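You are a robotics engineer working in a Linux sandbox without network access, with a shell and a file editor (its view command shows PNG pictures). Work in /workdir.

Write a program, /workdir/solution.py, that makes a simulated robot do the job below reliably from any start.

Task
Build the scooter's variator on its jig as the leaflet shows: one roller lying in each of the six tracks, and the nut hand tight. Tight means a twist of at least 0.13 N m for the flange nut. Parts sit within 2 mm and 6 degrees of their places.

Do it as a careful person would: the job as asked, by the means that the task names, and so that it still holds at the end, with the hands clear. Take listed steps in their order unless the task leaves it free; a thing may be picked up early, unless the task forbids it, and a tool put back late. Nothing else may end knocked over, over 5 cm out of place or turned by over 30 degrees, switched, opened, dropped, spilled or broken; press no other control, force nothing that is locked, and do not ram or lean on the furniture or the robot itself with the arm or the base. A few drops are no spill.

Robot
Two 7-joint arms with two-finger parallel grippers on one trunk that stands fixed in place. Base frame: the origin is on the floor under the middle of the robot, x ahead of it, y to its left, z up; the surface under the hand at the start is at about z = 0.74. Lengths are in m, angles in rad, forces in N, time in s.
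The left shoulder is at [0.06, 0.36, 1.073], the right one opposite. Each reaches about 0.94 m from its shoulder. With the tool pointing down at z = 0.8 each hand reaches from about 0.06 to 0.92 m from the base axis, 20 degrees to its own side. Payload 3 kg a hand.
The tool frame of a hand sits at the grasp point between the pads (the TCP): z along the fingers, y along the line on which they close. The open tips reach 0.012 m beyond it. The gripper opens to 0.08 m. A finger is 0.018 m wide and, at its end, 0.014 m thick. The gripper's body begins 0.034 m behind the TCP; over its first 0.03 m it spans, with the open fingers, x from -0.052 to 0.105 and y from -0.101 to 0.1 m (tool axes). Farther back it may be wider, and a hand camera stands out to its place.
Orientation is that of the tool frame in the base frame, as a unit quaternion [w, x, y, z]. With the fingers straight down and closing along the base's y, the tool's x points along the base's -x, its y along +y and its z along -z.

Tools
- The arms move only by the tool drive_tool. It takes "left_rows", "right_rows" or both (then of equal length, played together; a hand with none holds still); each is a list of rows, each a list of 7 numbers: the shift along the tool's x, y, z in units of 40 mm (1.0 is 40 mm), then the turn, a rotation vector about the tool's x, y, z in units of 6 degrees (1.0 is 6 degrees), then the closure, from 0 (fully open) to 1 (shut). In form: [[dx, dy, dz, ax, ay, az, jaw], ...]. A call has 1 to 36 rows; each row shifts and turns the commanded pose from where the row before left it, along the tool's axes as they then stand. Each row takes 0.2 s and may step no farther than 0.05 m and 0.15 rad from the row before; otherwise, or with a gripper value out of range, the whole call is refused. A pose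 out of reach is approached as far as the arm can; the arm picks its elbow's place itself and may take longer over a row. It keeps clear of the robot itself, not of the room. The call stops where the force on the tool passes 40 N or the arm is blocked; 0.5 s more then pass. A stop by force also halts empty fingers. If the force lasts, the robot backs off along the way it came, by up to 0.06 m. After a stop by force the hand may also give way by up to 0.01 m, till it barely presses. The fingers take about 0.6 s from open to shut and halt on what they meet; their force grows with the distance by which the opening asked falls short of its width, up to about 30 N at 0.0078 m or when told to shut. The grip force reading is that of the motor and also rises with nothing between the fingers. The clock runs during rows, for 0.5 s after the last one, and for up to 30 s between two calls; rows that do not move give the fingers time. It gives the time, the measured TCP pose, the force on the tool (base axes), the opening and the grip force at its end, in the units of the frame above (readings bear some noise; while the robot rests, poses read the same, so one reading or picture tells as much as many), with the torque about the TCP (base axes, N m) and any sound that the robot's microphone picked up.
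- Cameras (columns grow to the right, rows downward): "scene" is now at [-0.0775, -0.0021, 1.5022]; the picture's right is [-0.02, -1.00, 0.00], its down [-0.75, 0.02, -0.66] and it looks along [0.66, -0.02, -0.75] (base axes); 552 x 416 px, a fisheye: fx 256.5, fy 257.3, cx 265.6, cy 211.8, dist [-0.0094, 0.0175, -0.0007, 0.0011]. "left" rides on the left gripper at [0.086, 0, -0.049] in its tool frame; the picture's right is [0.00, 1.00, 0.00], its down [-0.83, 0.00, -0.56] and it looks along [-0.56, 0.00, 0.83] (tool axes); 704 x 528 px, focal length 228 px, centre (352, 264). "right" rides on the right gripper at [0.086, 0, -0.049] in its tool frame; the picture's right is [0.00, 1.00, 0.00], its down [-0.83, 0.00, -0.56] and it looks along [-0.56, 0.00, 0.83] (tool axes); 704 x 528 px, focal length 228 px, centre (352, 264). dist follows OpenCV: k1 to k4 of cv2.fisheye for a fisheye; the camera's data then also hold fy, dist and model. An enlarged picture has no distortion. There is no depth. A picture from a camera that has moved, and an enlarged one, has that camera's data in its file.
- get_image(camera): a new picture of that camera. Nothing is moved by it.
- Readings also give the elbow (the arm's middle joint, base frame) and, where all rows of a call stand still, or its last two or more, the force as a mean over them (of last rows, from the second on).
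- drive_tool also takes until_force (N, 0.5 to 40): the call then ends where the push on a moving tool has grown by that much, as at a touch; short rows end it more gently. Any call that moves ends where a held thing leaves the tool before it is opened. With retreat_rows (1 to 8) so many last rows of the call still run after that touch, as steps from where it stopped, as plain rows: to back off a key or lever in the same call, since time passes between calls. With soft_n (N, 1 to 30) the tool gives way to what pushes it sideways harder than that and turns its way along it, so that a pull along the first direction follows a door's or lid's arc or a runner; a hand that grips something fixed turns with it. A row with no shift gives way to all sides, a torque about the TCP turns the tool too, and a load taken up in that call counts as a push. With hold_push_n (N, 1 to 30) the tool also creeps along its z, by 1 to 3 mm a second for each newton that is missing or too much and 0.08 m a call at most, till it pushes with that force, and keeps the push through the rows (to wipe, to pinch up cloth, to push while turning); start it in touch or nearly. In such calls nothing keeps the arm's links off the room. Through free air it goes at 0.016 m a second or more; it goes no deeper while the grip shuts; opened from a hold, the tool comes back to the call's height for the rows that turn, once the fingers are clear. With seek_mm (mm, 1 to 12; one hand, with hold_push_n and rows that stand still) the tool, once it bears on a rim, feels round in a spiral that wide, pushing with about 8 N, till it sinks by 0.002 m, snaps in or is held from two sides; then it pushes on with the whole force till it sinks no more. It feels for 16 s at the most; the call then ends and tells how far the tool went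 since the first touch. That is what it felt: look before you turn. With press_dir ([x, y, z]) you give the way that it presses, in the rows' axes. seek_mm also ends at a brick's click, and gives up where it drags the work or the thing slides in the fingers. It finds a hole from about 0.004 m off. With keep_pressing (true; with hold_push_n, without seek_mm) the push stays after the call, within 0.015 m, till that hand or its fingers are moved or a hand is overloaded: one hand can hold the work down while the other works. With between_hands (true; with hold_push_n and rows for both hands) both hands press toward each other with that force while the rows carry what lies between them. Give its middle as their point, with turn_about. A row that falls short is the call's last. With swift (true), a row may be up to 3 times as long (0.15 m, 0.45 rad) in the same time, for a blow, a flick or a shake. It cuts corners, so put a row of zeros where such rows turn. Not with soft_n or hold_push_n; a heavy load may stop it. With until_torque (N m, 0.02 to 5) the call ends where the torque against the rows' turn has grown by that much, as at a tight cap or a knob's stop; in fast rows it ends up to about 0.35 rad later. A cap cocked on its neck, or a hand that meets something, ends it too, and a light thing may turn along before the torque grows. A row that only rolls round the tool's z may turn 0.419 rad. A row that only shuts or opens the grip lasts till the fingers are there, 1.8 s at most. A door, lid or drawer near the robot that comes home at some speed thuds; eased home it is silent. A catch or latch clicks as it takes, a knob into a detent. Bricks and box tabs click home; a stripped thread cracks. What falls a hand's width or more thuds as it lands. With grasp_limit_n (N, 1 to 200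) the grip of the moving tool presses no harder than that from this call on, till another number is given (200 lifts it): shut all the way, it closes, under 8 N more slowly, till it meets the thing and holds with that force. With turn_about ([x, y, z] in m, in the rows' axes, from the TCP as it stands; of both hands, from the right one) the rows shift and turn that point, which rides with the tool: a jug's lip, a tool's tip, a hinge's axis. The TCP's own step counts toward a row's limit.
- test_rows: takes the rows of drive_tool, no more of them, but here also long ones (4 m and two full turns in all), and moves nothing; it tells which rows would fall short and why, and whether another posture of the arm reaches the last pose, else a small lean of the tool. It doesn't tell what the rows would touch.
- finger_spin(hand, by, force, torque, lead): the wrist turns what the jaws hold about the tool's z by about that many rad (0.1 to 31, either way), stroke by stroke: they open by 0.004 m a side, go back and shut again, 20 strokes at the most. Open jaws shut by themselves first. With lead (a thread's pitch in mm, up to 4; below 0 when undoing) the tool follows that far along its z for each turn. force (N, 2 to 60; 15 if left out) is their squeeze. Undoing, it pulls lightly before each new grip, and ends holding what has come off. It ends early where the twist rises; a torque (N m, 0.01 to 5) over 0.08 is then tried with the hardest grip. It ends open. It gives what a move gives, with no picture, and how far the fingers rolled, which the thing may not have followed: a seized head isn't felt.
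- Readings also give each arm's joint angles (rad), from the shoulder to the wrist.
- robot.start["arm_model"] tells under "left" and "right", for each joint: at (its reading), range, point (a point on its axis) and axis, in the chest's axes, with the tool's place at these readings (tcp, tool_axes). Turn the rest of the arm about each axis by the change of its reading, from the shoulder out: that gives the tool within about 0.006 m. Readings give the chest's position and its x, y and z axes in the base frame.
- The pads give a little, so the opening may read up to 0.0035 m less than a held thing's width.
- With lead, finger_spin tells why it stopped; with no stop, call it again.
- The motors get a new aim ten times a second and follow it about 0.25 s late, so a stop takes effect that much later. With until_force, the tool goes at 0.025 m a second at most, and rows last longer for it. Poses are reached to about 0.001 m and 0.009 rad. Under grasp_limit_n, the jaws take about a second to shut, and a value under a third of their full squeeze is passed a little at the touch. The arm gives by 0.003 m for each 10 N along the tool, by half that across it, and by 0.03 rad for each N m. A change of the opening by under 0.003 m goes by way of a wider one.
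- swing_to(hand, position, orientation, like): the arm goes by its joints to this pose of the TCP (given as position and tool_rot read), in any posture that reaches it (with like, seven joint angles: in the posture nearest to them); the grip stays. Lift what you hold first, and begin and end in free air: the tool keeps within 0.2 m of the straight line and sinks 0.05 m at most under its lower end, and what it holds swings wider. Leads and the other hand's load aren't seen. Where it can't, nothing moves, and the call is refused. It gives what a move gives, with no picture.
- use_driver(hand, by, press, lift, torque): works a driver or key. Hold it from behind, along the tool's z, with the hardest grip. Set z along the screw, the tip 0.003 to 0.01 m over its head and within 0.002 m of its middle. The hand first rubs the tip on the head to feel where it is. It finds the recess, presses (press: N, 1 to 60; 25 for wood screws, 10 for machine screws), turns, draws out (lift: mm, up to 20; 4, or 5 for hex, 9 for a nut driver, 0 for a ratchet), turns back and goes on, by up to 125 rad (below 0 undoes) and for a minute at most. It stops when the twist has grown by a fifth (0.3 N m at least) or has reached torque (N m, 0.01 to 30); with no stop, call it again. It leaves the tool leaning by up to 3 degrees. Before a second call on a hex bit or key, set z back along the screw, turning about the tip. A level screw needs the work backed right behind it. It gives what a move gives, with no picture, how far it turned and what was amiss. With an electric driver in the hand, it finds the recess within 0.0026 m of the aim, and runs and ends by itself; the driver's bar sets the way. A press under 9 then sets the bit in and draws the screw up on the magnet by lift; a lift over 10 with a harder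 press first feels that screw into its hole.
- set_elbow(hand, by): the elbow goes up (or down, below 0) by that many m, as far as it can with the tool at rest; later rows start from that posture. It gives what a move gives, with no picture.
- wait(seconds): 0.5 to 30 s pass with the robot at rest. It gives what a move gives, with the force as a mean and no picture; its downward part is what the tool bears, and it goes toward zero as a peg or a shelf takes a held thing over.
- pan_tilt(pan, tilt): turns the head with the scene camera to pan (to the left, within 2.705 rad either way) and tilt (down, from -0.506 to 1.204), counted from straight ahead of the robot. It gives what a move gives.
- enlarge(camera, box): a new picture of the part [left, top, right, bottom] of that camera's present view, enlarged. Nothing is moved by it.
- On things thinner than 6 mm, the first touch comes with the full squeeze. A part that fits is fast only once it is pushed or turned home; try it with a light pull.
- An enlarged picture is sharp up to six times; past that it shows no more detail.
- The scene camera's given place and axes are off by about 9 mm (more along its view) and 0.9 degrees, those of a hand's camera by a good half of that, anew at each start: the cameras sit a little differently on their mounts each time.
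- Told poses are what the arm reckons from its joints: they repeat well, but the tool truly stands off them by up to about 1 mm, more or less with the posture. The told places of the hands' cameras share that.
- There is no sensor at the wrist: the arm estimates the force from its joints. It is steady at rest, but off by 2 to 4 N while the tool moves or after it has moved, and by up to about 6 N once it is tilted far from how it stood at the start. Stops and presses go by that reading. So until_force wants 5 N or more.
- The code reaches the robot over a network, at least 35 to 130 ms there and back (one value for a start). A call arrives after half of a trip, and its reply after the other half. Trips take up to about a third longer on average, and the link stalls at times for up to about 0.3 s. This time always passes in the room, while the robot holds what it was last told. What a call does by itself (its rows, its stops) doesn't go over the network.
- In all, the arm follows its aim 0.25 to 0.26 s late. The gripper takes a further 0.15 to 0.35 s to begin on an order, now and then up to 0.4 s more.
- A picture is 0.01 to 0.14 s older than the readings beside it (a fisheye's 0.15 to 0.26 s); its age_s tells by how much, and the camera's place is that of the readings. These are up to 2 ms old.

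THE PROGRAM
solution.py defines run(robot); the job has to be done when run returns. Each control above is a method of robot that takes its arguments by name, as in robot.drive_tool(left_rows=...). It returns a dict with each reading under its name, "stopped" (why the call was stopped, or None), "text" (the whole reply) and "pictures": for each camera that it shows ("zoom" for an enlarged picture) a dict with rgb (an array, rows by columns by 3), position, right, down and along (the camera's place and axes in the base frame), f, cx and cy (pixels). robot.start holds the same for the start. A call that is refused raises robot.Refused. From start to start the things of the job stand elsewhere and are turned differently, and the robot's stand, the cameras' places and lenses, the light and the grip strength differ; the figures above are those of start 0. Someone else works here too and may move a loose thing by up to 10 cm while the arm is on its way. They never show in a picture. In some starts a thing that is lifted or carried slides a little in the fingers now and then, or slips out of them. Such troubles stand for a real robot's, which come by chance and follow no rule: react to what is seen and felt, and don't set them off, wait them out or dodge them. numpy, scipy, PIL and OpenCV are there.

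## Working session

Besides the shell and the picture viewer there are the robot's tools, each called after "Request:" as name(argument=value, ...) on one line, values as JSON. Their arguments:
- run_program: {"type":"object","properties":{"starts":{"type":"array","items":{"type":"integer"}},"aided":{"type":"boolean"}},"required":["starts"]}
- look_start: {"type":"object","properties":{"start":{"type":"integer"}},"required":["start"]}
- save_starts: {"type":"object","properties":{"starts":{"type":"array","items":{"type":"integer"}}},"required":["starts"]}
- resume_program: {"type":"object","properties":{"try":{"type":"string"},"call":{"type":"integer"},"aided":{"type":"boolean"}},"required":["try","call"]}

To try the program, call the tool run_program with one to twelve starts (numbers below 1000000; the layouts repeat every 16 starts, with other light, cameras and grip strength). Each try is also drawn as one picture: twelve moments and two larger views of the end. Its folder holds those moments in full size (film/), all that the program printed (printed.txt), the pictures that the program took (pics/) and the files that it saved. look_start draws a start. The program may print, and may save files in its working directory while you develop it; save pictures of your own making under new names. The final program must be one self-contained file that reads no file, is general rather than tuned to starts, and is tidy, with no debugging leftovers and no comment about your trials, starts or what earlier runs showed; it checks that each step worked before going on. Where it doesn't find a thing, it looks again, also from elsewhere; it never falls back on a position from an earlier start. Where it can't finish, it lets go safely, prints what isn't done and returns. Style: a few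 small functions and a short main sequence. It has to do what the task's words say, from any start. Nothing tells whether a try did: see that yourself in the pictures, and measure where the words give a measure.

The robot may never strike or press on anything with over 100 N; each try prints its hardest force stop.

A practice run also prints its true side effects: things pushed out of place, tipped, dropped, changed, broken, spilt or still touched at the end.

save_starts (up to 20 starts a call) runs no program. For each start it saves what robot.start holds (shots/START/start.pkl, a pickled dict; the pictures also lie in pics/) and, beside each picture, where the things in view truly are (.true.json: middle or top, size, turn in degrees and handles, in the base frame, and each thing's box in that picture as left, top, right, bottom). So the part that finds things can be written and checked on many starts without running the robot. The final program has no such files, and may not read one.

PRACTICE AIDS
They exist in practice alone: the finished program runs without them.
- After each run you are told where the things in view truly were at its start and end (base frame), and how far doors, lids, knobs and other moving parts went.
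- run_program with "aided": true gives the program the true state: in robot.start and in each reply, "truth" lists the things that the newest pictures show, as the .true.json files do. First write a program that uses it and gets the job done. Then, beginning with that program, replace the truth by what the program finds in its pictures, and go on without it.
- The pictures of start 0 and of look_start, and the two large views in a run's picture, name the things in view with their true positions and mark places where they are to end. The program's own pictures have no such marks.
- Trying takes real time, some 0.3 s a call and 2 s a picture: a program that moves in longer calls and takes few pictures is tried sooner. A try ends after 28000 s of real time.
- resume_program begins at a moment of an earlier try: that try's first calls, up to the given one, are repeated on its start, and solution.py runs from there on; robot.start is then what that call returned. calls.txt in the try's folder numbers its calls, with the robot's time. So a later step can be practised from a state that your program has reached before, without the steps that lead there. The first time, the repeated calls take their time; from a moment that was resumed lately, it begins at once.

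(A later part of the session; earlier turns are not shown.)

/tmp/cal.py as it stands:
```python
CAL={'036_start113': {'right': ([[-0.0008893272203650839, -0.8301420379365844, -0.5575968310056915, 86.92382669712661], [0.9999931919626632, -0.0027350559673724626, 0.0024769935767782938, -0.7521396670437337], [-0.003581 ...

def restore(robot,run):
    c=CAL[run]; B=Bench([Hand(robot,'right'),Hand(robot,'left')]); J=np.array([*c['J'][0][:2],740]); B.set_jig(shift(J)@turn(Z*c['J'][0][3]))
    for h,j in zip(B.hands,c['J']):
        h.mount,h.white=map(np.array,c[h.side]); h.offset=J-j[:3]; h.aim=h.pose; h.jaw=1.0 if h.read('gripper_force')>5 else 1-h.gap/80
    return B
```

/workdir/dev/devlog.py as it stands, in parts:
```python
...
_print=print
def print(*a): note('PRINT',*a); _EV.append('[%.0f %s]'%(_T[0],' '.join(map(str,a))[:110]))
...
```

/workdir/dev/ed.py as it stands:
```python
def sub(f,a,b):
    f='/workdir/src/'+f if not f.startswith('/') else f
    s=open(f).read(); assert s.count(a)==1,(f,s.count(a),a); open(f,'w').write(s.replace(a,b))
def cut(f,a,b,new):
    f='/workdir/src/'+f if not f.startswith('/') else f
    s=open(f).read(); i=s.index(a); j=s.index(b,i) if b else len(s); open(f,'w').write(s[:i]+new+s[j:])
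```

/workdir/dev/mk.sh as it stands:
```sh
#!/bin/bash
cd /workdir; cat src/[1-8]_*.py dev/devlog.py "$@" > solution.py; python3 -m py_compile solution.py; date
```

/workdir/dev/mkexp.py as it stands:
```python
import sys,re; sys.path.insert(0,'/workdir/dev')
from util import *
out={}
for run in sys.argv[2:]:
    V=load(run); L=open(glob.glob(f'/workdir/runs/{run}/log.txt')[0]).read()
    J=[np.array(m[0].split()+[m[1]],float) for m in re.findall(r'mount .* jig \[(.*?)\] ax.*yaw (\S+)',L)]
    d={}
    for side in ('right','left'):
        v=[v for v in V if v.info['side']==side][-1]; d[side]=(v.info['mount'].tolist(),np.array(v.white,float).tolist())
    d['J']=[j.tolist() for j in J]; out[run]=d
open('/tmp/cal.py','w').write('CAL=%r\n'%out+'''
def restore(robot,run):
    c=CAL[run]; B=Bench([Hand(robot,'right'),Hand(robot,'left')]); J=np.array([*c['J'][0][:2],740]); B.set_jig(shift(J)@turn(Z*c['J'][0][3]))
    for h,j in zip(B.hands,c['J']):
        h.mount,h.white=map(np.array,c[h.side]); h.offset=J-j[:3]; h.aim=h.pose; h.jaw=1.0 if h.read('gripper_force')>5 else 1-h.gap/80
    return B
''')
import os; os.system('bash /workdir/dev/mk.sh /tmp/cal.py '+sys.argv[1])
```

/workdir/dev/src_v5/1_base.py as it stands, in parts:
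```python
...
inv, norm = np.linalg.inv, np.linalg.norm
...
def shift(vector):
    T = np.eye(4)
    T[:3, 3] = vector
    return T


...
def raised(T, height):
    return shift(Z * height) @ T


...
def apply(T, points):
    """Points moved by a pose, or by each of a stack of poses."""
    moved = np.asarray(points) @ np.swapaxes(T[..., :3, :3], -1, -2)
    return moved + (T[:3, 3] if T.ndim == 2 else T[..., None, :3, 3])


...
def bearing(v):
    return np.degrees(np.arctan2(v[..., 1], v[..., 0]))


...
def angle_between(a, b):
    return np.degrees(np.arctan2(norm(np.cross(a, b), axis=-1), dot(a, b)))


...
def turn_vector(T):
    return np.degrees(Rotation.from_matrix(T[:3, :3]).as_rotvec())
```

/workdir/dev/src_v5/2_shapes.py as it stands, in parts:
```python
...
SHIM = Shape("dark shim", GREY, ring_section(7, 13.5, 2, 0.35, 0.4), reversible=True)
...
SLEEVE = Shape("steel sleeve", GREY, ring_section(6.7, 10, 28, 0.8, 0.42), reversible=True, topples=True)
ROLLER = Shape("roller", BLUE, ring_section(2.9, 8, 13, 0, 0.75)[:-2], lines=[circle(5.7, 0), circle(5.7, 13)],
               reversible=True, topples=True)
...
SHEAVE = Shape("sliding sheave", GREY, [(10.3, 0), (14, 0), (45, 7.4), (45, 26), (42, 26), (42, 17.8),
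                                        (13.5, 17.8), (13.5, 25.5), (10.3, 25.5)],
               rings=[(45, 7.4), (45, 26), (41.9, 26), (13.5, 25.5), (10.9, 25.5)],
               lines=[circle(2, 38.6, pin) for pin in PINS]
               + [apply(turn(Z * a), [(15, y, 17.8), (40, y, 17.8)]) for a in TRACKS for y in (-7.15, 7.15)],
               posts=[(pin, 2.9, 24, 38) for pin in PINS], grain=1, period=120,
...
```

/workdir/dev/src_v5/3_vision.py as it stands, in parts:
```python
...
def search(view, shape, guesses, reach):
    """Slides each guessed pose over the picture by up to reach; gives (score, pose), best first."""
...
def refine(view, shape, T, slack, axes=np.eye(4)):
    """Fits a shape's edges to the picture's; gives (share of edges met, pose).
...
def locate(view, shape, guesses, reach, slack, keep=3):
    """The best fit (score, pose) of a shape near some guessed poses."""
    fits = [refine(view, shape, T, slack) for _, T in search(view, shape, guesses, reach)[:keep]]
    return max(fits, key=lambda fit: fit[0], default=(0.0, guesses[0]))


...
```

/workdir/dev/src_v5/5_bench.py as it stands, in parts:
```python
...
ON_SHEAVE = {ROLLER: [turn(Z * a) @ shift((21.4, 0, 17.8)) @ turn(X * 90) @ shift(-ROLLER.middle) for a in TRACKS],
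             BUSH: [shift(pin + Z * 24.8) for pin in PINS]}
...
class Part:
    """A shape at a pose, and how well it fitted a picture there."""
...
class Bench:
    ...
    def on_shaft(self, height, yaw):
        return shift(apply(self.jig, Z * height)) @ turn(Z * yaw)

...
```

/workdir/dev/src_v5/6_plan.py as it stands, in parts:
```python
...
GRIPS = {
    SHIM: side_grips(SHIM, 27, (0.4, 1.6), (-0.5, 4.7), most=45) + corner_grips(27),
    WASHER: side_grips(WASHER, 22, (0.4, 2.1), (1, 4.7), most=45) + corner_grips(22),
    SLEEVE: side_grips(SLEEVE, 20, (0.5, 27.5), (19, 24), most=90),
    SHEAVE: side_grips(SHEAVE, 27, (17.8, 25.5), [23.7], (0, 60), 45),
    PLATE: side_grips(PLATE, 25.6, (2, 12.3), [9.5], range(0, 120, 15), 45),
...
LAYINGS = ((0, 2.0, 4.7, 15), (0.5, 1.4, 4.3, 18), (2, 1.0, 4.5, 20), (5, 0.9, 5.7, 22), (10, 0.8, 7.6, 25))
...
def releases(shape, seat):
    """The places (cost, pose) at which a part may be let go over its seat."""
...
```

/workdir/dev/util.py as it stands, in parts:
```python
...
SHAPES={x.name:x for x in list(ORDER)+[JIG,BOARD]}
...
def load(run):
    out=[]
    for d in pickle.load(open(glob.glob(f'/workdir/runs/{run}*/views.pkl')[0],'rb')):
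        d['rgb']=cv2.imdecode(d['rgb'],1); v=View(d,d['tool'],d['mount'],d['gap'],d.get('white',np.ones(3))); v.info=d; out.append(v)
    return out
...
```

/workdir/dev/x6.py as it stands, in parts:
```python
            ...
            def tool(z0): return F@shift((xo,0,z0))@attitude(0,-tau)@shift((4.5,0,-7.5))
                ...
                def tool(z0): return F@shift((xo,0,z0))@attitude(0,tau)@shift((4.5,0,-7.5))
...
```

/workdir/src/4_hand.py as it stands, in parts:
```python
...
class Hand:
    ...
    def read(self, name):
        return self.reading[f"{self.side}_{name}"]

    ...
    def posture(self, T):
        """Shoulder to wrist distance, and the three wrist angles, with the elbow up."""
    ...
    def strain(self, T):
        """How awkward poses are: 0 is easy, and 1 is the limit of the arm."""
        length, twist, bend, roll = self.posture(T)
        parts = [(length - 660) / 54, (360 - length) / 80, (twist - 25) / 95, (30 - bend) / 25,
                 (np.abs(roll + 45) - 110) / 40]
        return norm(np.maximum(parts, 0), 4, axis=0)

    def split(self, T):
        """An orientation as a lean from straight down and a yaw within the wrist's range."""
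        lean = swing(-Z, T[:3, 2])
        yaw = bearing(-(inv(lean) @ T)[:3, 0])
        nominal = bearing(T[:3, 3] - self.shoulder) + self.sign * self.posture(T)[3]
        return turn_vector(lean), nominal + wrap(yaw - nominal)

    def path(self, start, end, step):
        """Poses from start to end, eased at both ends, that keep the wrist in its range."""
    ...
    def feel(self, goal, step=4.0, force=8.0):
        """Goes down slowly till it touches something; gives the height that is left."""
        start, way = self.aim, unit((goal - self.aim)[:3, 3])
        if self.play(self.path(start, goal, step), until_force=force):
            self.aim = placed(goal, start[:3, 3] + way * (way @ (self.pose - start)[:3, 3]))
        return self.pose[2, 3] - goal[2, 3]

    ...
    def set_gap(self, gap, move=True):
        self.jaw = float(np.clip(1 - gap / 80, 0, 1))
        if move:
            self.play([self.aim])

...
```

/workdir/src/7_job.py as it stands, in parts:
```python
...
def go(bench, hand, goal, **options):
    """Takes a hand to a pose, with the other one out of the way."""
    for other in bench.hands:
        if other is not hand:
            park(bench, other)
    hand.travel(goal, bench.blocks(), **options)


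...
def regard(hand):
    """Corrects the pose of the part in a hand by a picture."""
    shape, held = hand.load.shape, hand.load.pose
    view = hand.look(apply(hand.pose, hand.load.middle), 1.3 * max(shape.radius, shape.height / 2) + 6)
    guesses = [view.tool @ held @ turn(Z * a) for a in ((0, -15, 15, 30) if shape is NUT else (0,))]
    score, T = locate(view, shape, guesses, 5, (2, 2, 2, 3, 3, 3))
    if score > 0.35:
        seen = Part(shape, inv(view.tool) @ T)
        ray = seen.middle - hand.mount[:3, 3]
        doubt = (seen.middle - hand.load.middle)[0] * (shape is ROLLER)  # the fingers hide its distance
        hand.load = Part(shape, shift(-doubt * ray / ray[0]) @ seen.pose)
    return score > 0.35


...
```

View /tmp/m.png

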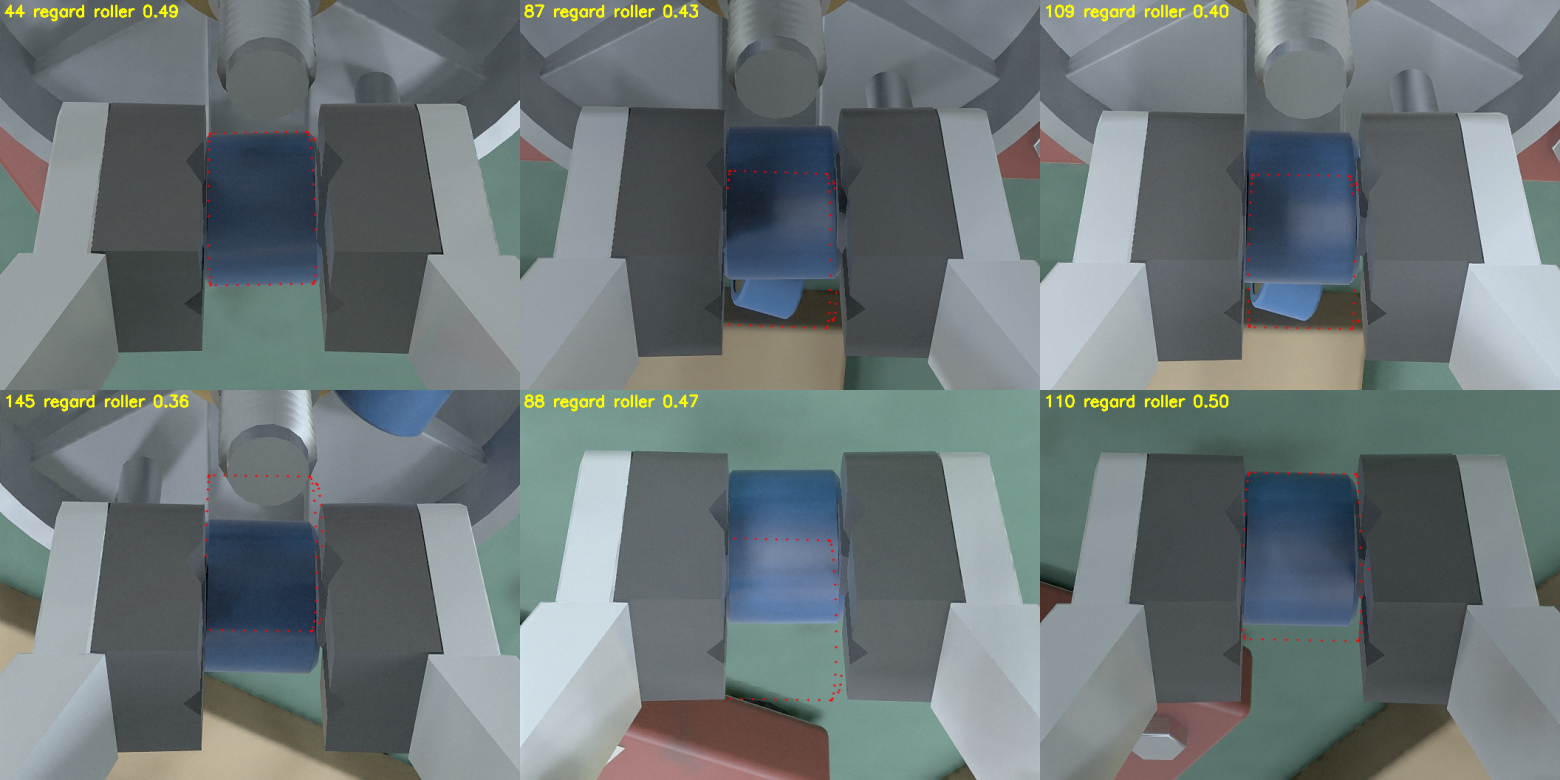

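```bash
cd /workdir && cat > dev/t_regard.py <<'E'
import sys,re; sys.path.insert(0,'/workdir/dev')
from util import *
for run in sorted(glob.glob('/workdir/runs/036_*'))+sorted(glob.glob('/workdir/runs/028_*')):
    name=run.split('/')[-1]; V=load(name); L=open(run+'/log.txt').read().split('\n')
    for k,l in enumerate(L):
        m=re.search(r'fit regard (\d+) (.*?) (\d\.\d\d) ',l)
        if not m: continue
        v=V[int(m[1])]; shape=SHAPES[m[2]]; s0,T0=v.info['fits'][-1][1:]
        mid=apply(inv(v.tool),v.info['point'])
        held=inv(v.tool)@T0; held=shift(mid-apply(held,shape.middle))@held
        best=[(s0,T0)]+[refine(v,shape,v.tool@shift(Z*d)@held,(2,2,2,3,3,3)) for d in (0,-2.5,2.5)]
        s,T=max(best,key=lambda f:f[0])
        d0=apply(inv(v.tool)@T0,shape.middle)-mid; d=apply(inv(v.tool)@T,shape.middle)-mid
        if norm(d-d0)>.5 or norm(d)>2 or s<.45: print(name,m[1],shape.name,'%.2f'%s0,d0,'-> %.2f'%s,d,['%.2f'%b[0] for b in best[1:]])
E
export OMP_NUM_THREADS=1; time python3 dev/t_regard.py
```

```text
036_start112 43 roller 0.71 [-0.88  0.04  0.84] -> 0.73 [-1.32  0.1   1.16] ['0.71', '0.68', '0.73']
036_start112 91 roller 0.70 [-0.93 -0.08  0.81] -> 0.74 [-1.35 -0.06  1.11] ['0.71', '0.70', '0.74']
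036_start112 118 roller 0.44 [-0.05  0.02  0.12] -> 0.50 [-1.76  0.15  0.92] ['0.50', '0.46', '0.47']
036_start112 123 roller 0.51 [-0.93 -0.01  0.29] -> 0.54 [-1.92 -0.14  0.8 ] ['0.51', '0.48', '0.54']
036_start112 134 roller 0.65 [-1.41  0.15  0.76] -> 0.66 [-1.75  0.27  0.96] ['0.59', '0.63', '0.66']
036_start112 154 roller 0.65 [-1.67  0.19  1.65] -> 0.72 [-1.9   0.23  1.8 ] ['0.68', '0.59', '0.72']
036_start113 44 roller 0.51 [-0.64  0.04 -0.09] -> 0.52 [-1.1   0.11  0.14] ['0.51', '0.50', '0.52']
036_start113 88 roller 0.57 [-0.16 -0.07  0.13] -> 0.58 [ 0.35 -0.22 -0.16] ['0.57', '0.58', '0.57']
036_start113 110 roller 0.51 [-0.59  0.01  0.36] -> 0.53 [-1.28 -0.17  0.82] ['0.50', '0.46', '0.53']
036_start113 126 roller 0.64 [-0.48  0.01  0.49] -> 0.68 [-0.97  0.08  0.76] ['0.60', '0.65', '0.68']
036_start113 195 roller 0.48 [-0.89 -0.18  0.63] -> 0.53 [-1.46 -0.23  0.97] ['0.48', '0.46', '0.53']
036_start113 242 roller 0.38 [ 0.72 -0.13  0.02] -> 0.50 [-0.03 -0.08  0.27] ['0.49', '0.50', '0.46']
036_start114 92 roller 0.58 [-0.27 -0.08  0.26] -> 0.62 [-0.78 -0.23  0.6 ] ['0.56', '0.62', '0.62']
036_start116 45 roller 0.46 [-1.88 -0.14  1.28] -> 0.53 [-2.34 -0.21  1.57] ['0.49', '0.42', '0.53']
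036_start116 65 roller 0.47 [-0.78  0.25  1.16] -> 0.50 [-1.48  0.66  1.72] ['0.45', '0.42', '0.50']
036_start116 141 roller 0.55 [-1.3  -0.01  0.93] -> 0.57 [-1.78 -0.04  1.25] ['0.57', '0.52', '0.57']
036_start116 184 roller 0.49 [-1.69 -0.13  1.14] -> 0.49 [-1.69 -0.13  1.14] ['0.47', '0.38', '0.45']
036_start116 197 roller 0.56 [-1.89  0.15  0.92] -> 0.59 [-2.12  0.17  1.08] ['0.58', '0.46', '0.59']
036_start116 213 roller 0.47 [-1.16  0.01  0.9 ] -> 0.53 [-1.79 -0.1   1.37] ['0.47', '0.44', '0.53']
036_start116 280 guide bush 0.26 [2.29 1.23 1.16] -> 0.26 [2.29 1.23 1.16] ['0.26', '0.15', '0.25']
036_start117 50 roller 0.48 [0.06 0.06 0.13] -> 0.51 [-1.39 -0.11  0.77] ['0.51', '0.44', '0.51']
036_start117 71 roller 0.44 [ 0.31 -0.12 -0.13] -> 0.61 [-0.58 -0.07  1.42] ['0.47', '0.45', '0.61']
036_start117 82 roller 0.52 [-0.38  0.08  0.96] -> 0.53 [-0.81  0.14  1.29] ['0.52', '0.52', '0.53']
036_start118 81 roller 0.52 [-0.81  0.25  0.64] -> 0.56 [-0.17 -0.03  0.18] ['0.54', '0.56', '0.54']
036_start118 129 roller 0.50 [-0.55  0.02  1.4 ] -> 0.52 [-0.98  0.07  1.67] ['0.52', '0.51', '0.51']
036_start118 156 roller 0.60 [-0.05  0.41  0.04] -> 0.63 [-0.36  0.08  0.26] ['0.62', '0.61', '0.63']
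036_start118 224 roller 0.60 [0.   0.01 1.95] -> 0.65 [-0.21 -0.02  2.08] ['0.65', '0.40', '0.63']
036_start121 74 roller 0.48 [-0.65  0.1   0.51] -> 0.58 [-1.05  0.14  0.81] ['0.53', '0.53', '0.58']
036_start122 87 roller 0.43 [-5.88 -0.33 -2.26] -> 0.55 [ 0.01  0.05 -0.28] ['0.54', '0.55', '0.52']
036_start122 88 roller 0.47 [-5.35  0.03  0.09] -> 0.65 [0.88 0.21 4.93] ['0.40', '0.43', '0.65']
036_start122 109 roller 0.40 [-6.59  0.14 -2.12] -> 0.59 [-1.2  -0.08 -0.06] ['0.57', '0.53', '0.59']
036_start122 110 roller 0.50 [ 7.45  0.15 -0.3 ] -> 0.51 [ 0.07 -0.02  5.18] ['0.34', '0.43', '0.51']
036_start122 145 roller 0.36 [ 6.08 -0.19  0.71] -> 0.54 [-0.73 -0.15 -0.18] ['0.44', '0.54', '0.51']
036_start122 146 roller 0.33 [-8.53  0.6  -0.52] -> 0.61 [-1.02  0.   -4.92] ['0.17', '0.61', '0.11']
036_start122 151 roller 0.33 [ 6.09 -0.04  1.45] -> 0.59 [-1.5   0.19  1.12] ['0.56', '0.52', '0.59']
036_start122 167 roller 0.64 [-0.22  0.   -0.2 ] -> 0.66 [ 0.45 -0.17 -0.62] ['0.64', '0.66', '0.63']
036_start122 172 roller 0.53 [-1.35 -0.24  1.01] -> 0.56 [-1.82  0.19  1.3 ] ['0.51', '0.48', '0.56']
036_start122 188 roller 0.39 [ 4.99 -0.34  1.16] -> 0.59 [-1.83  0.12  0.53] ['0.54', '0.51', '0.59']
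036_start122 189 roller 0.33 [-7.1   0.44 -0.95] -> 0.68 [-0.41  0.26 -4.97] ['0.23', '0.68', '0.17']
036_start124 73 roller 0.58 [-0.25  0.29  0.18] -> 0.60 [-0.89  0.35  0.6 ] ['0.59', '0.55', '0.60']
036_start124 89 roller 0.56 [-1.65 -0.49  0.89] -> 0.59 [-1.96 -0.53  1.1 ] ['0.58', '0.46', '0.59']
036_start124 94 roller 0.55 [-0.35  0.17 -0.01] -> 0.60 [-0.94 -0.17  0.31] ['0.60', '0.60', '0.59']
036_start124 110 roller 0.54 [-1.18 -0.16  0.37] -> 0.56 [ 1.54  0.24 -1.08] ['0.51', '0.56', '0.56']
036_start124 127 roller 0.52 [-1.79  0.35 -1.  ] -> 0.52 [-1.79  0.35 -1.  ] ['0.49', '0.42', '0.39']
036_start124 138 roller 0.62 [-2.82 -0.22  1.6 ] -> 0.65 [-2.88 -0.17  1.65] ['0.63', '0.42', '0.65']
036_start124 155 roller 0.60 [-0.92 -0.06  0.71] -> 0.60 [-0.07  0.21  0.19] ['0.60', '0.60', '0.59']
036_start124 160 roller 0.52 [-0.38  0.02  0.43] -> 0.55 [ 0.72  0.31 -0.19] ['0.55', '0.54', '0.52']
036_start124 166 roller 0.51 [-0.54  0.19 -0.22] -> 0.57 [ 0.65  0.32 -0.87] ['0.56', '0.57', '0.49']
036_start124 177 roller 0.51 [ 0.15  0.27 -0.3 ] -> 0.52 [ 1.05  0.39 -0.79] ['0.50', '0.52', '0.52']
036_start125 171 roller 0.55 [-0.26 -0.07  0.07] -> 0.62 [-0.89 -0.21  0.43] ['0.62', '0.58', '0.58']
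036_start125 235 roller 0.61 [0.1  0.38 0.04] -> 0.64 [-0.42  0.45  0.36] ['0.59', '0.57', '0.64']
036_start126 51 roller 0.49 [4.13 0.22 0.86] -> 0.49 [4.13 0.22 0.86] ['0.31', '0.28', '0.39']
036_start126 82 roller 0.54 [ 0.67 -0.07 -1.24] -> 0.55 [ 1.37 -0.04 -1.73] ['0.54', '0.55', '0.51']
036_start126 102 roller 0.54 [-0.63 -0.02  0.44] -> 0.59 [-0.06 -0.04 -0.06] ['0.58', '0.59', '0.33']
036_start126 121 roller 0.48 [-0.56 -0.14  0.04] -> 0.53 [-0.11 -0.19 -0.26] ['0.52', '0.53', '0.41']
036_start126 140 bright washer 0.73 [ 0.04 -0.04  0.03] -> 0.74 [ 0.47 -0.03 -0.26] ['0.73', '0.74', '0.72']
028_start100 46 roller 0.56 [-1.42  0.14  1.03] -> 0.58 [-1.78  0.17  1.31] ['0.58', '0.50', '0.58']
028_start100 50 roller 0.47 [ 2.7   0.06 -1.43] -> 0.47 [ 2.7   0.06 -1.43] ['0.41', '0.40', '0.44']
028_start100 54 roller 0.43 [-7.37 -0.09  4.21] -> 0.49 [ 0.16 -0.23 -0.2 ] ['0.49', '0.49', '0.37']
028_start101 34 dark shim 0.35 [ 0.98  0.07 -0.33] -> 0.59 [ 0.27  0.01 -0.55] ['0.59', '0.58', '0.44']
028_start103 42 roller 0.46 [ 0.17 -0.12  0.39] -> 0.48 [-0.29  0.03  0.68] ['0.46', '0.35', '0.48']
028_start103 46 roller 0.44 [ 0.21 -0.12 -0.42] -> 0.52 [-0.37 -0.14 -0.08] ['0.49', '0.39', '0.52']
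028_start103 58 roller 0.51 [ 2.74  0.4  -0.94] -> 0.51 [ 2.74  0.4  -0.94] ['0.41', '0.25', '0.44']
028_start103 70 roller 0.31 [-4.47 -0.41  0.52] -> 0.52 [-0.32 -0.14 -0.24] ['0.52', '0.48', '0.52']
028_start104 61 roller 0.22 [-0.8  -1.85 -0.01] -> 0.79 [-2.46  0.37  0.66] ['0.78', '0.77', '0.79']
028_start104 63 roller 0.43 [ 1.45  0.07 -0.52] -> 0.45 [ 0.41 -0.11 -0.05] ['0.45', '0.34', '0.41']
028_start104 71 roller 0.46 [ 1.95 -0.4  -0.98] -> 0.46 [ 2.13 -0.41 -1.08] ['0.42', '0.46', '0.41']
028_start106 62 roller 0.35 [-1.3   0.47 -0.98] -> 0.39 [-1.5   0.57 -0.02] ['0.34', '0.37', '0.39']
028_start106 64 roller 0.50 [ 0.09 -0.02  0.03] -> 0.51 [ 1.57  0.13 -0.93] ['0.50', '0.51', '0.50']
028_start107 47 roller 0.27 [-8.51 -0.11 -0.53] -> 0.35 [-1.04  0.09  1.14] ['0.35', '0.30', '0.35']
028_start111 37 steel sleeve 0.77 [-0.45  0.14  2.75] -> 0.77 [-0.45  0.14  2.75] ['0.75', '0.31', '0.76']
028_start111 52 roller 0.42 [-0.06 -0.01 -0.07] -> 0.45 [ 1.8  -0.08 -1.14] ['0.44', '0.45', '0.30']
028_start96 42 roller 0.34 [-7.02  0.4   0.02] -> 0.40 [ 0.84 -0.03 -0.26] ['0.40', '0.35', '0.38']
028_start96 46 roller 0.29 [ 1.05 -0.17 -0.25] -> 0.46 [0.45 0.43 0.09] ['0.46', '0.39', '0.42']
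028_start98 47 roller 0.40 [ 5.59 -0.11 -0.42] -> 0.43 [-0.46 -0.17  0.38] ['0.43', '0.30', '0.38']
028_start98 71 roller 0.26 [-5.06 -0.19 -0.16] -> 0.43 [-0.25 -0.03  0.62] ['0.41', '0.32', '0.43']
028_start99 46 roller 0.41 [ 1.87 -0.6   0.75] -> 0.55 [-1.3   0.06  2.35] ['0.55', '0.25', '0.55']
028_start99 55 roller 0.15 [-15.17   0.29   4.41] -> 0.58 [-0.11  0.01  0.19] ['0.58', '0.58', '0.57']
028_start99 86 bright washer 0.63 [0.37 0.06 2.08] -> 0.64 [0.13 0.07 2.24] ['0.64', '0.12', '0.64']
028_start99 95 flange nut 0.00 [ 29912.96  -4371.94 -22130.65] -> 0.75 [-1.02 -0.03  0.61] ['0.75', '0.74', '0.75']
real	0m47.098s
user	0m44.140s
sys	0m1.684s
```

```bash
cd /workdir && python3 - <<'E'
import sys; sys.path.insert(0,'dev')
from ed import *
sub('7_job.py',"""    score, T = locate(view, shape, guesses, 5, (2, 2, 2, 3, 3, 3))
""","""    slack = (2, 2, 2, 3, 3, 3)
    fits = [refine(view, shape, view.tool @ shift(Z * slide) @ held, slack) for slide in (0, -2.5, 2.5)]
    score, T = max(fits + [locate(view, shape, guesses, 5, slack)], key=lambda fit: fit[0])
""")
E
grep -E "PICK|CHOOSE|CHECK|TURNED|PRINT|bring|SHOVE|feel<lay" runs/036_start121/log.txt | cut -c1-230 | head -70
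```

```text
  93.4 c57   CHOOSE cpu 0.06 ('left', np.float64(8.3), array([696.06, 376.76, 763.42]), False)
  98.3 c59   PICK dark shim left cost 8.41 w 27 lean 38 tip 38 -> lean 38 tip 38 goal [864.81  -9.68 812.  ] ax[0. 0. 1.] yaw 166.9 held [-2.19  0.    7.75] gz 73.0
 132.9 c75   CHECK dark shim True missing 0 [([-0.8, 0.6, 48.2], 1.0)] strays []
 132.9 c75   CHOOSE cpu 0.08 ('left', np.float64(8.3), array([810.93, 291.38, 765.95]), False)
 139.4 c77   PICK steel sleeve left cost 8.29 w 20 lean 38 tip 38 -> lean 38 tip 38 goal [864.81  -9.68 796.  ] ax[0. 0. 1.] yaw 166.9 held [ 0.3   0.   12.87] gz 70.0
 172.8 c90   CHECK steel sleeve True missing 0 [([-0.5, 0.2, 63.1], 1.0)] strays []
 172.8 c90   CHOOSE cpu 0.30 ('left', np.float64(14.1), array([764.36, 462.68, 753.48]), False)
 177.9 c92   PICK sliding sheave left cost 14.11 w 27 lean 38 tip 38 -> lean 38 tip 38 goal [864.81  -9.68 792.  ] ax[0. 0. 1.] yaw 106.9 held [-12.21   0.    17.36] gz 65.0
 205.3 c104  CHECK sliding sheave True missing 0 [([0.6, -0.4, 62.3], 1.0)] strays []
 205.3 c104  bring cpu 0.26
 205.3 c104  CHOOSE cpu 29.51 ('right', np.float64(17.5), array([ 763.96, -182.94,  759.96]), False)
 245.1 c107  PICK roller right cost 17.54 w 13 lean 1 tip -0 -> lean 25 tip 25 goal [842.23 -10.32 814.65] ax[ 0.29 -0.96  0.  ] yaw 16.9 held [-12.2   0.   13.6] gz 74.7
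 264.1 c117      r feel<lay_roller<build_in 6 [849.3 -15.5 831.3] err [ 0.32 -0.44 -0.87] 0.3 gap 12.0 F [0.  0.3 0.7] Mz 0.05 st 0.76 q 32 -47 40 -155 m-170  
 268.8 c121  CHECK roller True missing 5 [([-19.9, -7.0, 67.2], 1.0)] strays []
 272.1 c122      r travel<turn_sheave<bring_seat_near 7 [840.6 -34.8 857.6] err [-0.07  0.05 -0.23] 0.2 gap 13.1 F [-0.7  0.   1.3] Mz 0.04 st 0.33 q 31 -53 32 -145 m-164  
 274.1 c123      r feel<turn_sheave<bring_seat_near 7 [840.3 -34.7 832.7] err [-0.37  0.15 -0.13] 0.2 gap 13.1 F [0.8 0.1 1.9] Mz 0.03 st 0.39 q 30 -54 30 -144 m-164  
 275.2 c124      r set_gap<turn_sheave<bring_seat_near 1 [840.3 -34.6 832.5] err [-0.37  0.25 -0.33] 0.4 gap 5.5 F [ 0.9 -0.2  1.6] Mz 0.13 st 0.38 q 30 -54 30 -144 m-163  
 277.8 c125      r turn_sheave<bring_seat_near<build_in 10 [864.1 -44.1 832.3] err [-0.19 -0.3  -0.58] 0.4 gap 5.5 F [-1.8  0.7  1.1] Mz 0.01 st 0.63 q 31 -51 33 -150 m-167  
 280.7 c127      r let_go<turn_sheave<bring_seat_near 4 [864.2 -44.1 877.5] err [-0.03 -0.21 -0.2 ] 0.3 gap 12.6 F [-0.6 -0.2  0. ] Mz 0.03 st 0.54 q 32 -50 36 -150 m-167  
 282.5 c129  TURNED 45.00 now 151.85
 282.5 c129  bring cpu 0.89
 282.5 c129  CHOOSE cpu 23.51 ('right', np.float64(18.2), array([ 714.08, -110.55,  747.95]), False)
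 315.6 c132  PICK roller right cost 18.18 w 13 lean 1 tip -0 -> lean 25 tip 25 goal [843.12  -4.33 814.96] ax[ 0.03 -1.   -0.  ] yaw 1.8 held [-12.2   0.   13.6] gz 75.0
 334.0 c142      r feel<lay_roller<build_in 6 [849.5 -10.5 834.7] err [ 0.66 -0.03  2.8 ] 0.1 gap 12.0 F [-2.3 -1.3  5.7] Mz 0.01 st 0.87 q 27 -47 45 -137 m-147  
 338.4 c146      r feel<lay_roller<build_in 6 [849.5 -10.4 834.6] err [0.67 0.1  2.74] 0.3 gap 12.0 F [-2.8 -0.7  6.4] Mz -0.01 st 0.86 q 26 -47 45 -137 m-146  
 343.1 c150      r feel<lay_roller<build_in 6 [849.1 -10.8 834. ] err [0.35 0.59 2.04] 0.2 gap 12.0 F [-1.6  1.1 -1.1] Mz 0.19 st 0.86 q 26 -46 45 -138 m-147 STOP stopped in row 6 (right hand): the force on the tool changed by as 
 347.3 c154      r feel<lay_roller<build_in 6 [849.5 -10.4 834.7] err [ 0.58 -0.34  2.81] 0.2 gap 12.0 F [-1.5 -1.3  3.8] Mz 0.09 st 0.87 q 26 -46 44 -137 m-147  
 351.8 c158      r feel<lay_roller<build_in 6 [848.9 -10.6 832.2] err [ 0.2  -0.11  0.27] 0.4 gap 12.0 F [-0.6 -0.1  0.4] Mz -0.01 st 0.85 q 26 -46 44 -137 m-147  
 356.6 c162  CHECK roller True missing 4 [([-20.7, -0.2, 66.8], 1.0), ([-8.9, -19.2, 67.1], 1.0)] strays []
 359.7 c163      r travel<turn_sheave<bring_seat_near 7 [834.    5.5 858. ] err [-0.59  0.27  0.09] 0.3 gap 13.1 F [ 0.4 -0.3  1. ] Mz 0.05 st 0.42 q 27 -49 32 -144 m-160  
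 361.7 c164      r feel<turn_sheave<bring_seat_near 7 [834.    5.1 832.9] err [-0.59 -0.13 -0.01] 0.2 gap 13.1 F [ 0.3 -0.6  0.7] Mz 0.08 st 0.48 q 26 -49 31 -144 m-160  
 363.6 c165      r set_gap<turn_sheave<bring_seat_near 1 [834.    5.  832.6] err [-0.59 -0.23 -0.31] 0.2 gap 5.5 F [-0.1 -0.1  0.4] Mz 0.05 st 0.48 q 26 -49 31 -144 m-159  
 366.6 c166      r turn_sheave<bring_seat_near<build_in 12 [834.8 -27.8 832.6] err [-0.8  -0.04 -0.24] 0.1 gap 5.5 F [-0.6  0.8  0.1] Mz -0.04 st 0.39 q 26 -50 28 -144 m-162  
 369.2 c168      r let_go<turn_sheave<bring_seat_near 4 [834.7 -27.9 877.7] err [-0.66 -0.13 -0.07] 0.0 gap 12.6 F [ 0.5 -0.8 -1.2] Mz -0.03 st 0.29 q 28 -48 31 -145 m-163  
 371.0 c170  TURNED 60.00 now -150.06
 371.0 c170  bring cpu 0.77
 371.0 c170  CHOOSE cpu 15.84 ('right', np.float64(18.7), array([ 646.88, -233.32,  747.95]), False)
 397.3 c173  PICK roller right cost 18.71 w 13 lean 1 tip -0 -> lean 25 tip 25 goal [843.12  -3.89 814.95] ax[-0. -1. -0.] yaw -0.1 held [-12.2   0.   13.6] gz 74.9
 416.9 c183      r feel<lay_roller<build_in 6 [848.3 -10.  831.5] err [-0.32  0.63 -0.38] 0.2 gap 12.0 F [ 0.2 -0.1  0.6] Mz 0.04 st 0.88 q 24 -44 45 -136 m-144  
 421.8 c187  CHECK roller True missing 3 [([-10.7, -18.9, 67.0], 1.0), ([11.7, -19.0, 67.1], 1.0), ([-20.7, -1.2, 67.2], 1.0)] strays []
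 425.1 c188      r travel<turn_sheave<bring_seat_near 7 [834.5 -27.1 857. ] err [-0.36  0.3  -0.83] 0.2 gap 13.1 F [ 0.  -0.4  0.8] Mz -0.05 st 0.33 q 28 -50 30 -144 m-163  
 427.1 c189      r feel<turn_sheave<bring_seat_near 7 [834.5 -27.7 832.7] err [-0.36 -0.3  -0.13] 0.2 gap 13.1 F [-0.4  0.7 -0.5] Mz 0.01 st 0.39 q 26 -51 28 -144 m-162  
 429.2 c190      r set_gap<turn_sheave<bring_seat_near 1 [834.4 -27.5 832.6] err [-0.46 -0.1  -0.23] 0.2 gap 5.5 F [0.1 0.3 0.1] Mz 0.08 st 0.38 q 27 -50 29 -144 m-162  
 432.4 c191      r turn_sheave<bring_seat_near<build_in 13 [862.9 -43.3 832.6] err [-0.51  0.65 -0.28] 0.2 gap 5.5 F [-2.2  0.5  0.6] Mz 0.00 st 0.61 q 28 -48 32 -151 m-167  
 434.9 c193      r let_go<turn_sheave<bring_seat_near 4 [862.8 -44.3 877.2] err [-0.46 -0.55 -0.59] 0.1 gap 12.6 F [ 0.1 -0.4 -0.9] Mz 0.04 st 0.52 q 30 -47 34 -151 m-168  
 436.7 c195  TURNED 60.00 now -90.76
 439.3 c196      r travel<turn_sheave<bring_seat_near 7 [834.7   6.4 857.9] err [-0.78  0.01 -0.12] 0.3 gap 12.6 F [0.1 0.3 0.7] Mz -0.04 st 0.44 q 27 -49 33 -144 m-160  
 441.3 c197      r feel<turn_sheave<bring_seat_near 7 [835.4   6.1 832.7] err [-0.08 -0.29 -0.32] 0.2 gap 12.6 F [-0.5 -0.7  0.3] Mz 0.11 st 0.51 q 26 -49 32 -144 m-159  
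 443.2 c198      r set_gap<turn_sheave<bring_seat_near 1 [835.3   6.2 832.6] err [-0.18 -0.19 -0.42] 0.2 gap 5.5 F [-0.9 -0.6  1. ] Mz 0.02 st 0.51 q 26 -49 32 -144 m-159  
 444.8 c199      r turn_sheave<bring_seat_near<build_in 5 [831.3  -0.8 833. ] err [-0.78  0.72  0.01] 0.2 gap 5.5 F [-1.5  1.8  1.2] Mz 0.06 st 0.41 q 26 -50 30 -143 m-160  
 447.4 c201      r let_go<turn_sheave<bring_seat_near 4 [831.8  -1.1 878. ] err [-0.05  0.21  0.01] 0.5 gap 12.6 F [-2.  -0.8 -0.6] Mz 0.06 st 0.30 q 27 -48 33 -144 m-160  
 449.1 c203  TURNED 15.00 now -78.99
 451.8 c204      r travel<turn_sheave<bring_seat_near 7 [833.5   0.2 858.9] err [-0.08  0.48 -0.38] 0.5 gap 12.6 F [-0.6  0.4  0.1] Mz -0.07 st 0.39 q 27 -48 33 -145 m-160  
 453.7 c205      r feel<turn_sheave<bring_seat_near 7 [833.7  -0.6 833.7] err [ 0.12 -0.32 -0.58] 0.4 gap 12.6 F [-0.3 -0.7  1.7] Mz 0.07 st 0.44 q 25 -48 30 -144 m-160  
 455.5 c206      r set_gap<turn_sheave<bring_seat_near 1 [833.6  -0.5 833.6] err [ 0.02 -0.22 -0.68] 0.4 gap 5.7 F [-0.3 -1.7  1.5] Mz 0.09 st 0.44 q 25 -49 30 -144 m-160  
 457.1 c207      r turn_sheave<bring_seat_near<build_in 5 [831.7  -8.7 833.8] err [-0.17  0.03 -0.47] 0.4 gap 5.5 F [-1.2  2.   0.3] Mz -0.06 st 0.38 q 25 -49 29 -144 m-160  
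 459.7 c209      r let_go<turn_sheave<bring_seat_near 4 [831.7  -8.8 878.4] err [-0.12 -0.08 -0.73] 0.2 gap 12.6 F [-1.2 -0.5 -0.9] Mz 0.10 st 0.27 q 29 -50 32 -144 m-161  
 461.5 c211  TURNED 15.00 now -64.63
 461.5 c211  bring cpu 1.71
 461.5 c211  CHOOSE cpu 10.08 ('right', np.float64(16.2), array([ 841.45, -254.26,  759.8 ]), False)
 475.9 c213  PICK roller right cost 15.89 w 13 lean 15 tip 15 -> lean 22 tip -22 goal [847.22 -26.45 812.85] ax[-0.43  0.9   0.  ] yaw -154.7 held [12.2  0.  13.6] gz 72.9
 490.6 c222      r feel<lay_roller<build_in 6 [850.8 -17.1 832. ] err [0.32 0.26 2.06] 0.3 gap 12.2 F [-2.9 -1.9  2.5] Mz 0.11 st 0.89 q 10 -11 41 1 m-3  
 495.1 c226      r feel<lay_roller<build_in 6 [851.1 -16.6 832.2] err [0.33 0.91 2.49] 0.3 gap 12.2 F [-3.9 -0.7  3.7] Mz 0.10 st 0.89 q 10 -11 41 2 m-3  
 499.5 c230      r feel<lay_roller<build_in 6 [850.7 -16.9 832.2] err [0.07 0.2  2.32] 0.3 gap 12.2 F [-1.6 -2.1  3.3] Mz 0.17 st 0.87 q 10 -11 40 2 m-2  
 504.0 c234      r feel<lay_roller<build_in 6 [850.3 -17.4 834.8] err [-1.    0.67  5.  ] 0.1 gap 12.2 F [-0.3  0.6  0.7] Mz 0.07 st 0.87 q 10 -11 40 2 m-2 STOP stopped in row 6 (right hand): the force on the tool changed by as mu
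 508.4 c238      r feel<lay_roller<build_in 6 [850.4 -17.3 835. ] err [-0.93  0.59  5.25] 0.6 gap 12.2 F [-2.1 -0.2 -0.7] Mz -0.03 st 0.85 q 10 -11 39 1 m-3 STOP stopped in row 6 (right hand): the force on the tool changed by as m
 513.1 c242      r feel<lay_roller<build_in 6 [850.8 -16.9 830.5] err [-0.39  0.85  0.73] 0.2 gap 12.2 F [-0.9  2.2  0.2] Mz 0.14 st 0.89 q 10 -11 40 1 m-3 STOP stopped in row 6 (right hand): the force on the tool changed by as mu
 523.1 c246  CHECK roller True missing 2 [([17.7, -12.8, 67.2], 1.0), ([19.1, 8.6, 66.9], 1.0), ([-19.7, -9.3, 67.2], 1.0), ([-2.0, -22.1, 67.3], 1.0)] strays []
 526.5 c247      r travel<turn_sheave<bring_seat_near 7 [832.3  -7.5 859.4] err [0.28 0.05 0.2 ] 0.1 gap 13.1 F [-1.6 -0.8  0.3] Mz 0.02 st 0.32 q 26 -47 31 -144 m-161  
 528.5 c248      r feel<turn_sheave<bring_seat_near 7 [831.6  -7.6 834.3] err [-0.42 -0.05  0.1 ] 0.1 gap 13.1 F [-0.2 -0.8  0.7] Mz 0.12 st 0.38 q 24 -48 29 -144 m-160  
```

```bash
cd /workdir && cat > dev/x9.py <<'E'
def body(robot):
    B=restore(robot,'036_start121'); h=B.hands[0]
    B.built=[Part(SHIM,B.on_shaft(47,0)),Part(SLEEVE,B.on_shaft(49,0)),Part(SHEAVE,B.on_shaft(49.2,106.9))]
    def show(w,T): _print(w,'st %.2f len %.1f'%(h.strain(T),h.posture(T)[0]),(h.pose-T)[:3,3],turn_vector(inv(T)@h.pose),np.degrees(h.read('joint angles')).round())
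    a=bearing(h.shoulder-B.jig[:3,3])
    seat=B.on_shaft(49.2,a-30)@ON_SHEAVE[ROLLER][0]
    h.set_gap(12,move=False)
    for side in (1,-1):
      for k,(cost,G) in list(enumerate(releases(ROLLER,seat)))[::-1]:
        grips=[g for g in GRIPS[ROLLER] if g.width==13 and g.cost==.5]
        tools=[G@L@g.tool for L in ROLLER.likenesses for g in grips]
        tools=[T for T in tools if abs(angle_between(T[:3,2],-Z)-LAYINGS[k][3])<.5 and T[2,0]*side>0 and norm((T[:3,3]-B.jig[:3,3])[:2])<22]
        T=raised(tools[0],35)
        try:
            go(B,h,raised(T,15)); h.feel(T,2.5); show('lean %d'%LAYINGS[k][3],T)
        except Mishap as e: _print(e); show('failed',T); break
E
python3 dev/mkexp.py dev/x9.py 036_start121
```

```text
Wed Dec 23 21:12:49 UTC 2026
```

Request:
resume_program(try="036_start121", call=104)

```text
start 121: the program ran to its end; ended at 258 s after 23 calls; force stops 0; side effects: none; picture: runs/038_start121/film.png
truly, at the start (base frame, m): dark shim middle [0.696, 0.377, 0.763], turned -91.0 degrees; steel sleeve middle [0.811, 0.291, 0.766], turned -14.0 degrees; sliding sheave middle [0.764, 0.463, 0.759], turned 168.0 degrees; ramp plate middle [0.79, 0.211, 0.77], turned -91.0 degrees; bright washer middle [0.695, 0.247, 0.763], turned -91.0 degrees; roller weight middle [0.871, -0.151, 0.76], turned -124.0 degrees; roller weight middle [0.714, -0.111, 0.748], turned 179.0 degrees; roller weight middle [0.842, -0.254, 0.76], turned -47.0 degrees; roller weight middle [0.831, -0.423, 0.76], turned -175.0 degrees; roller weight middle [0.764, -0.184, 0.76], turned -179.0 degrees; roller weight middle [0.647, -0.234, 0.748], turned 146.0 degrees; guide bush middle [0.738, -0.402, 0.759], turned -119.0 degrees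; guide bush middle [0.648, -0.415, 0.747], turned 137.0 degrees; guide bush middle [0.763, -0.088, 0.747], turned 56.0 degrees; flange nut middle [0.69, 0.024, 0.747], turned 156.0 degrees; roller board middle [0.79, -0.285, 0.749], turned -90.0 degrees
truly, at the end (base frame, m): dark shim middle [0.865, -0.009, 0.788], turned 132.0 degrees; steel sleeve middle [0.865, -0.01, 0.803], turned 48.0 degrees; sliding sheave middle [0.866, -0.01, 0.808], turned 77.0 degrees; ramp plate middle [0.79, 0.211, 0.77], turned -91.0 degrees; bright washer middle [0.695, 0.247, 0.763], turned -91.0 degrees; roller weight middle [0.871, -0.151, 0.76], turned -124.0 degrees; roller weight middle [0.714, -0.111, 0.748], turned 179.0 degrees; roller weight middle [0.842, -0.254, 0.76], turned -47.0 degrees; roller weight middle [0.831, -0.423, 0.76], turned -175.0 degrees; roller weight middle [0.764, -0.184, 0.76], turned -179.0 degrees; roller weight middle [0.647, -0.234, 0.748], turned 146.0 degrees; guide bush middle [0.738, -0.402, 0.759], turned -119.0 degrees; guide bush middle [0.763, -0.088, 0.747], turned 56.0 degrees; flange nut middle [0.69, 0.024, 0.747], turned 156.0 degrees; variator jig middle [0.865, -0.01, 0.792], turned -90.0 degrees; variator leaflet middle [1.15, 0.013, 0.873], turned -87.0 degrees
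lean 25 st 0.77 len 695.8 [-1.02  0.92  0.24] [-0.04 -0.1   0.23] [  14.   65.   17.   56.  -23.   37. -170.]
lean 22 st 0.88 len 704.2 [-0.56  1.1  -0.66] [-0.06 -0.11 -0.12] [  15.   68.   18.   50.  -22.   43. -172.]
lean 20 st 0.97 len 710.1 [-0.42  0.4  -0.03] [-0.17  0.08 -0.06] [  15.   70.   18.   45.  -21.   47. -173.]
lean 18 st 1.07 len 715.8 [-0.39  0.33  0.32] [-0.06 -0.15 -0.08] [  17.   74.   18.   37.  -20.   53. -175.]
the right hand was stopped: out of reach
failed st 3.30 len 838.3 [-15.19  -5.79  19.04] [  38.98   -8.49 -150.22] [  22.   80.    9.   20.  -10.   65. -153.]
lean 25 st 0.66 len 695.8 [-0.02  0.12 -0.36] [-0.16  0.3   0.04] [ 29.  65. -10.  56.  14.  36.  -6.]
lean 22 st 0.82 len 704.2 [-0.06 -0.5  -0.96] [-0.14  0.06  0.04] [ 29.  67. -10.  50.  13.  42.  -5.]
lean 20 st 0.93 len 710.1 [-0.12 -0.3   0.47] [ 0.15 -0.08 -0.17] [ 28.  69. -10.  45.  12.  46.  -4.]
lean 18 st 1.03 len 715.8 [ 0.01 -0.27  0.42] [ 0.06  0.15 -0.08] [ 28.  73. -10.  37.  11.  52.  -3.]
lean 15 st 1.20 len 724.8 [-2.03 -1.08 -1.17] [ 0.05 -1.08 -0.04] [25. 78. -4. 26.  5. 59. -1.]
sim 258 real 44 cpu 1
```

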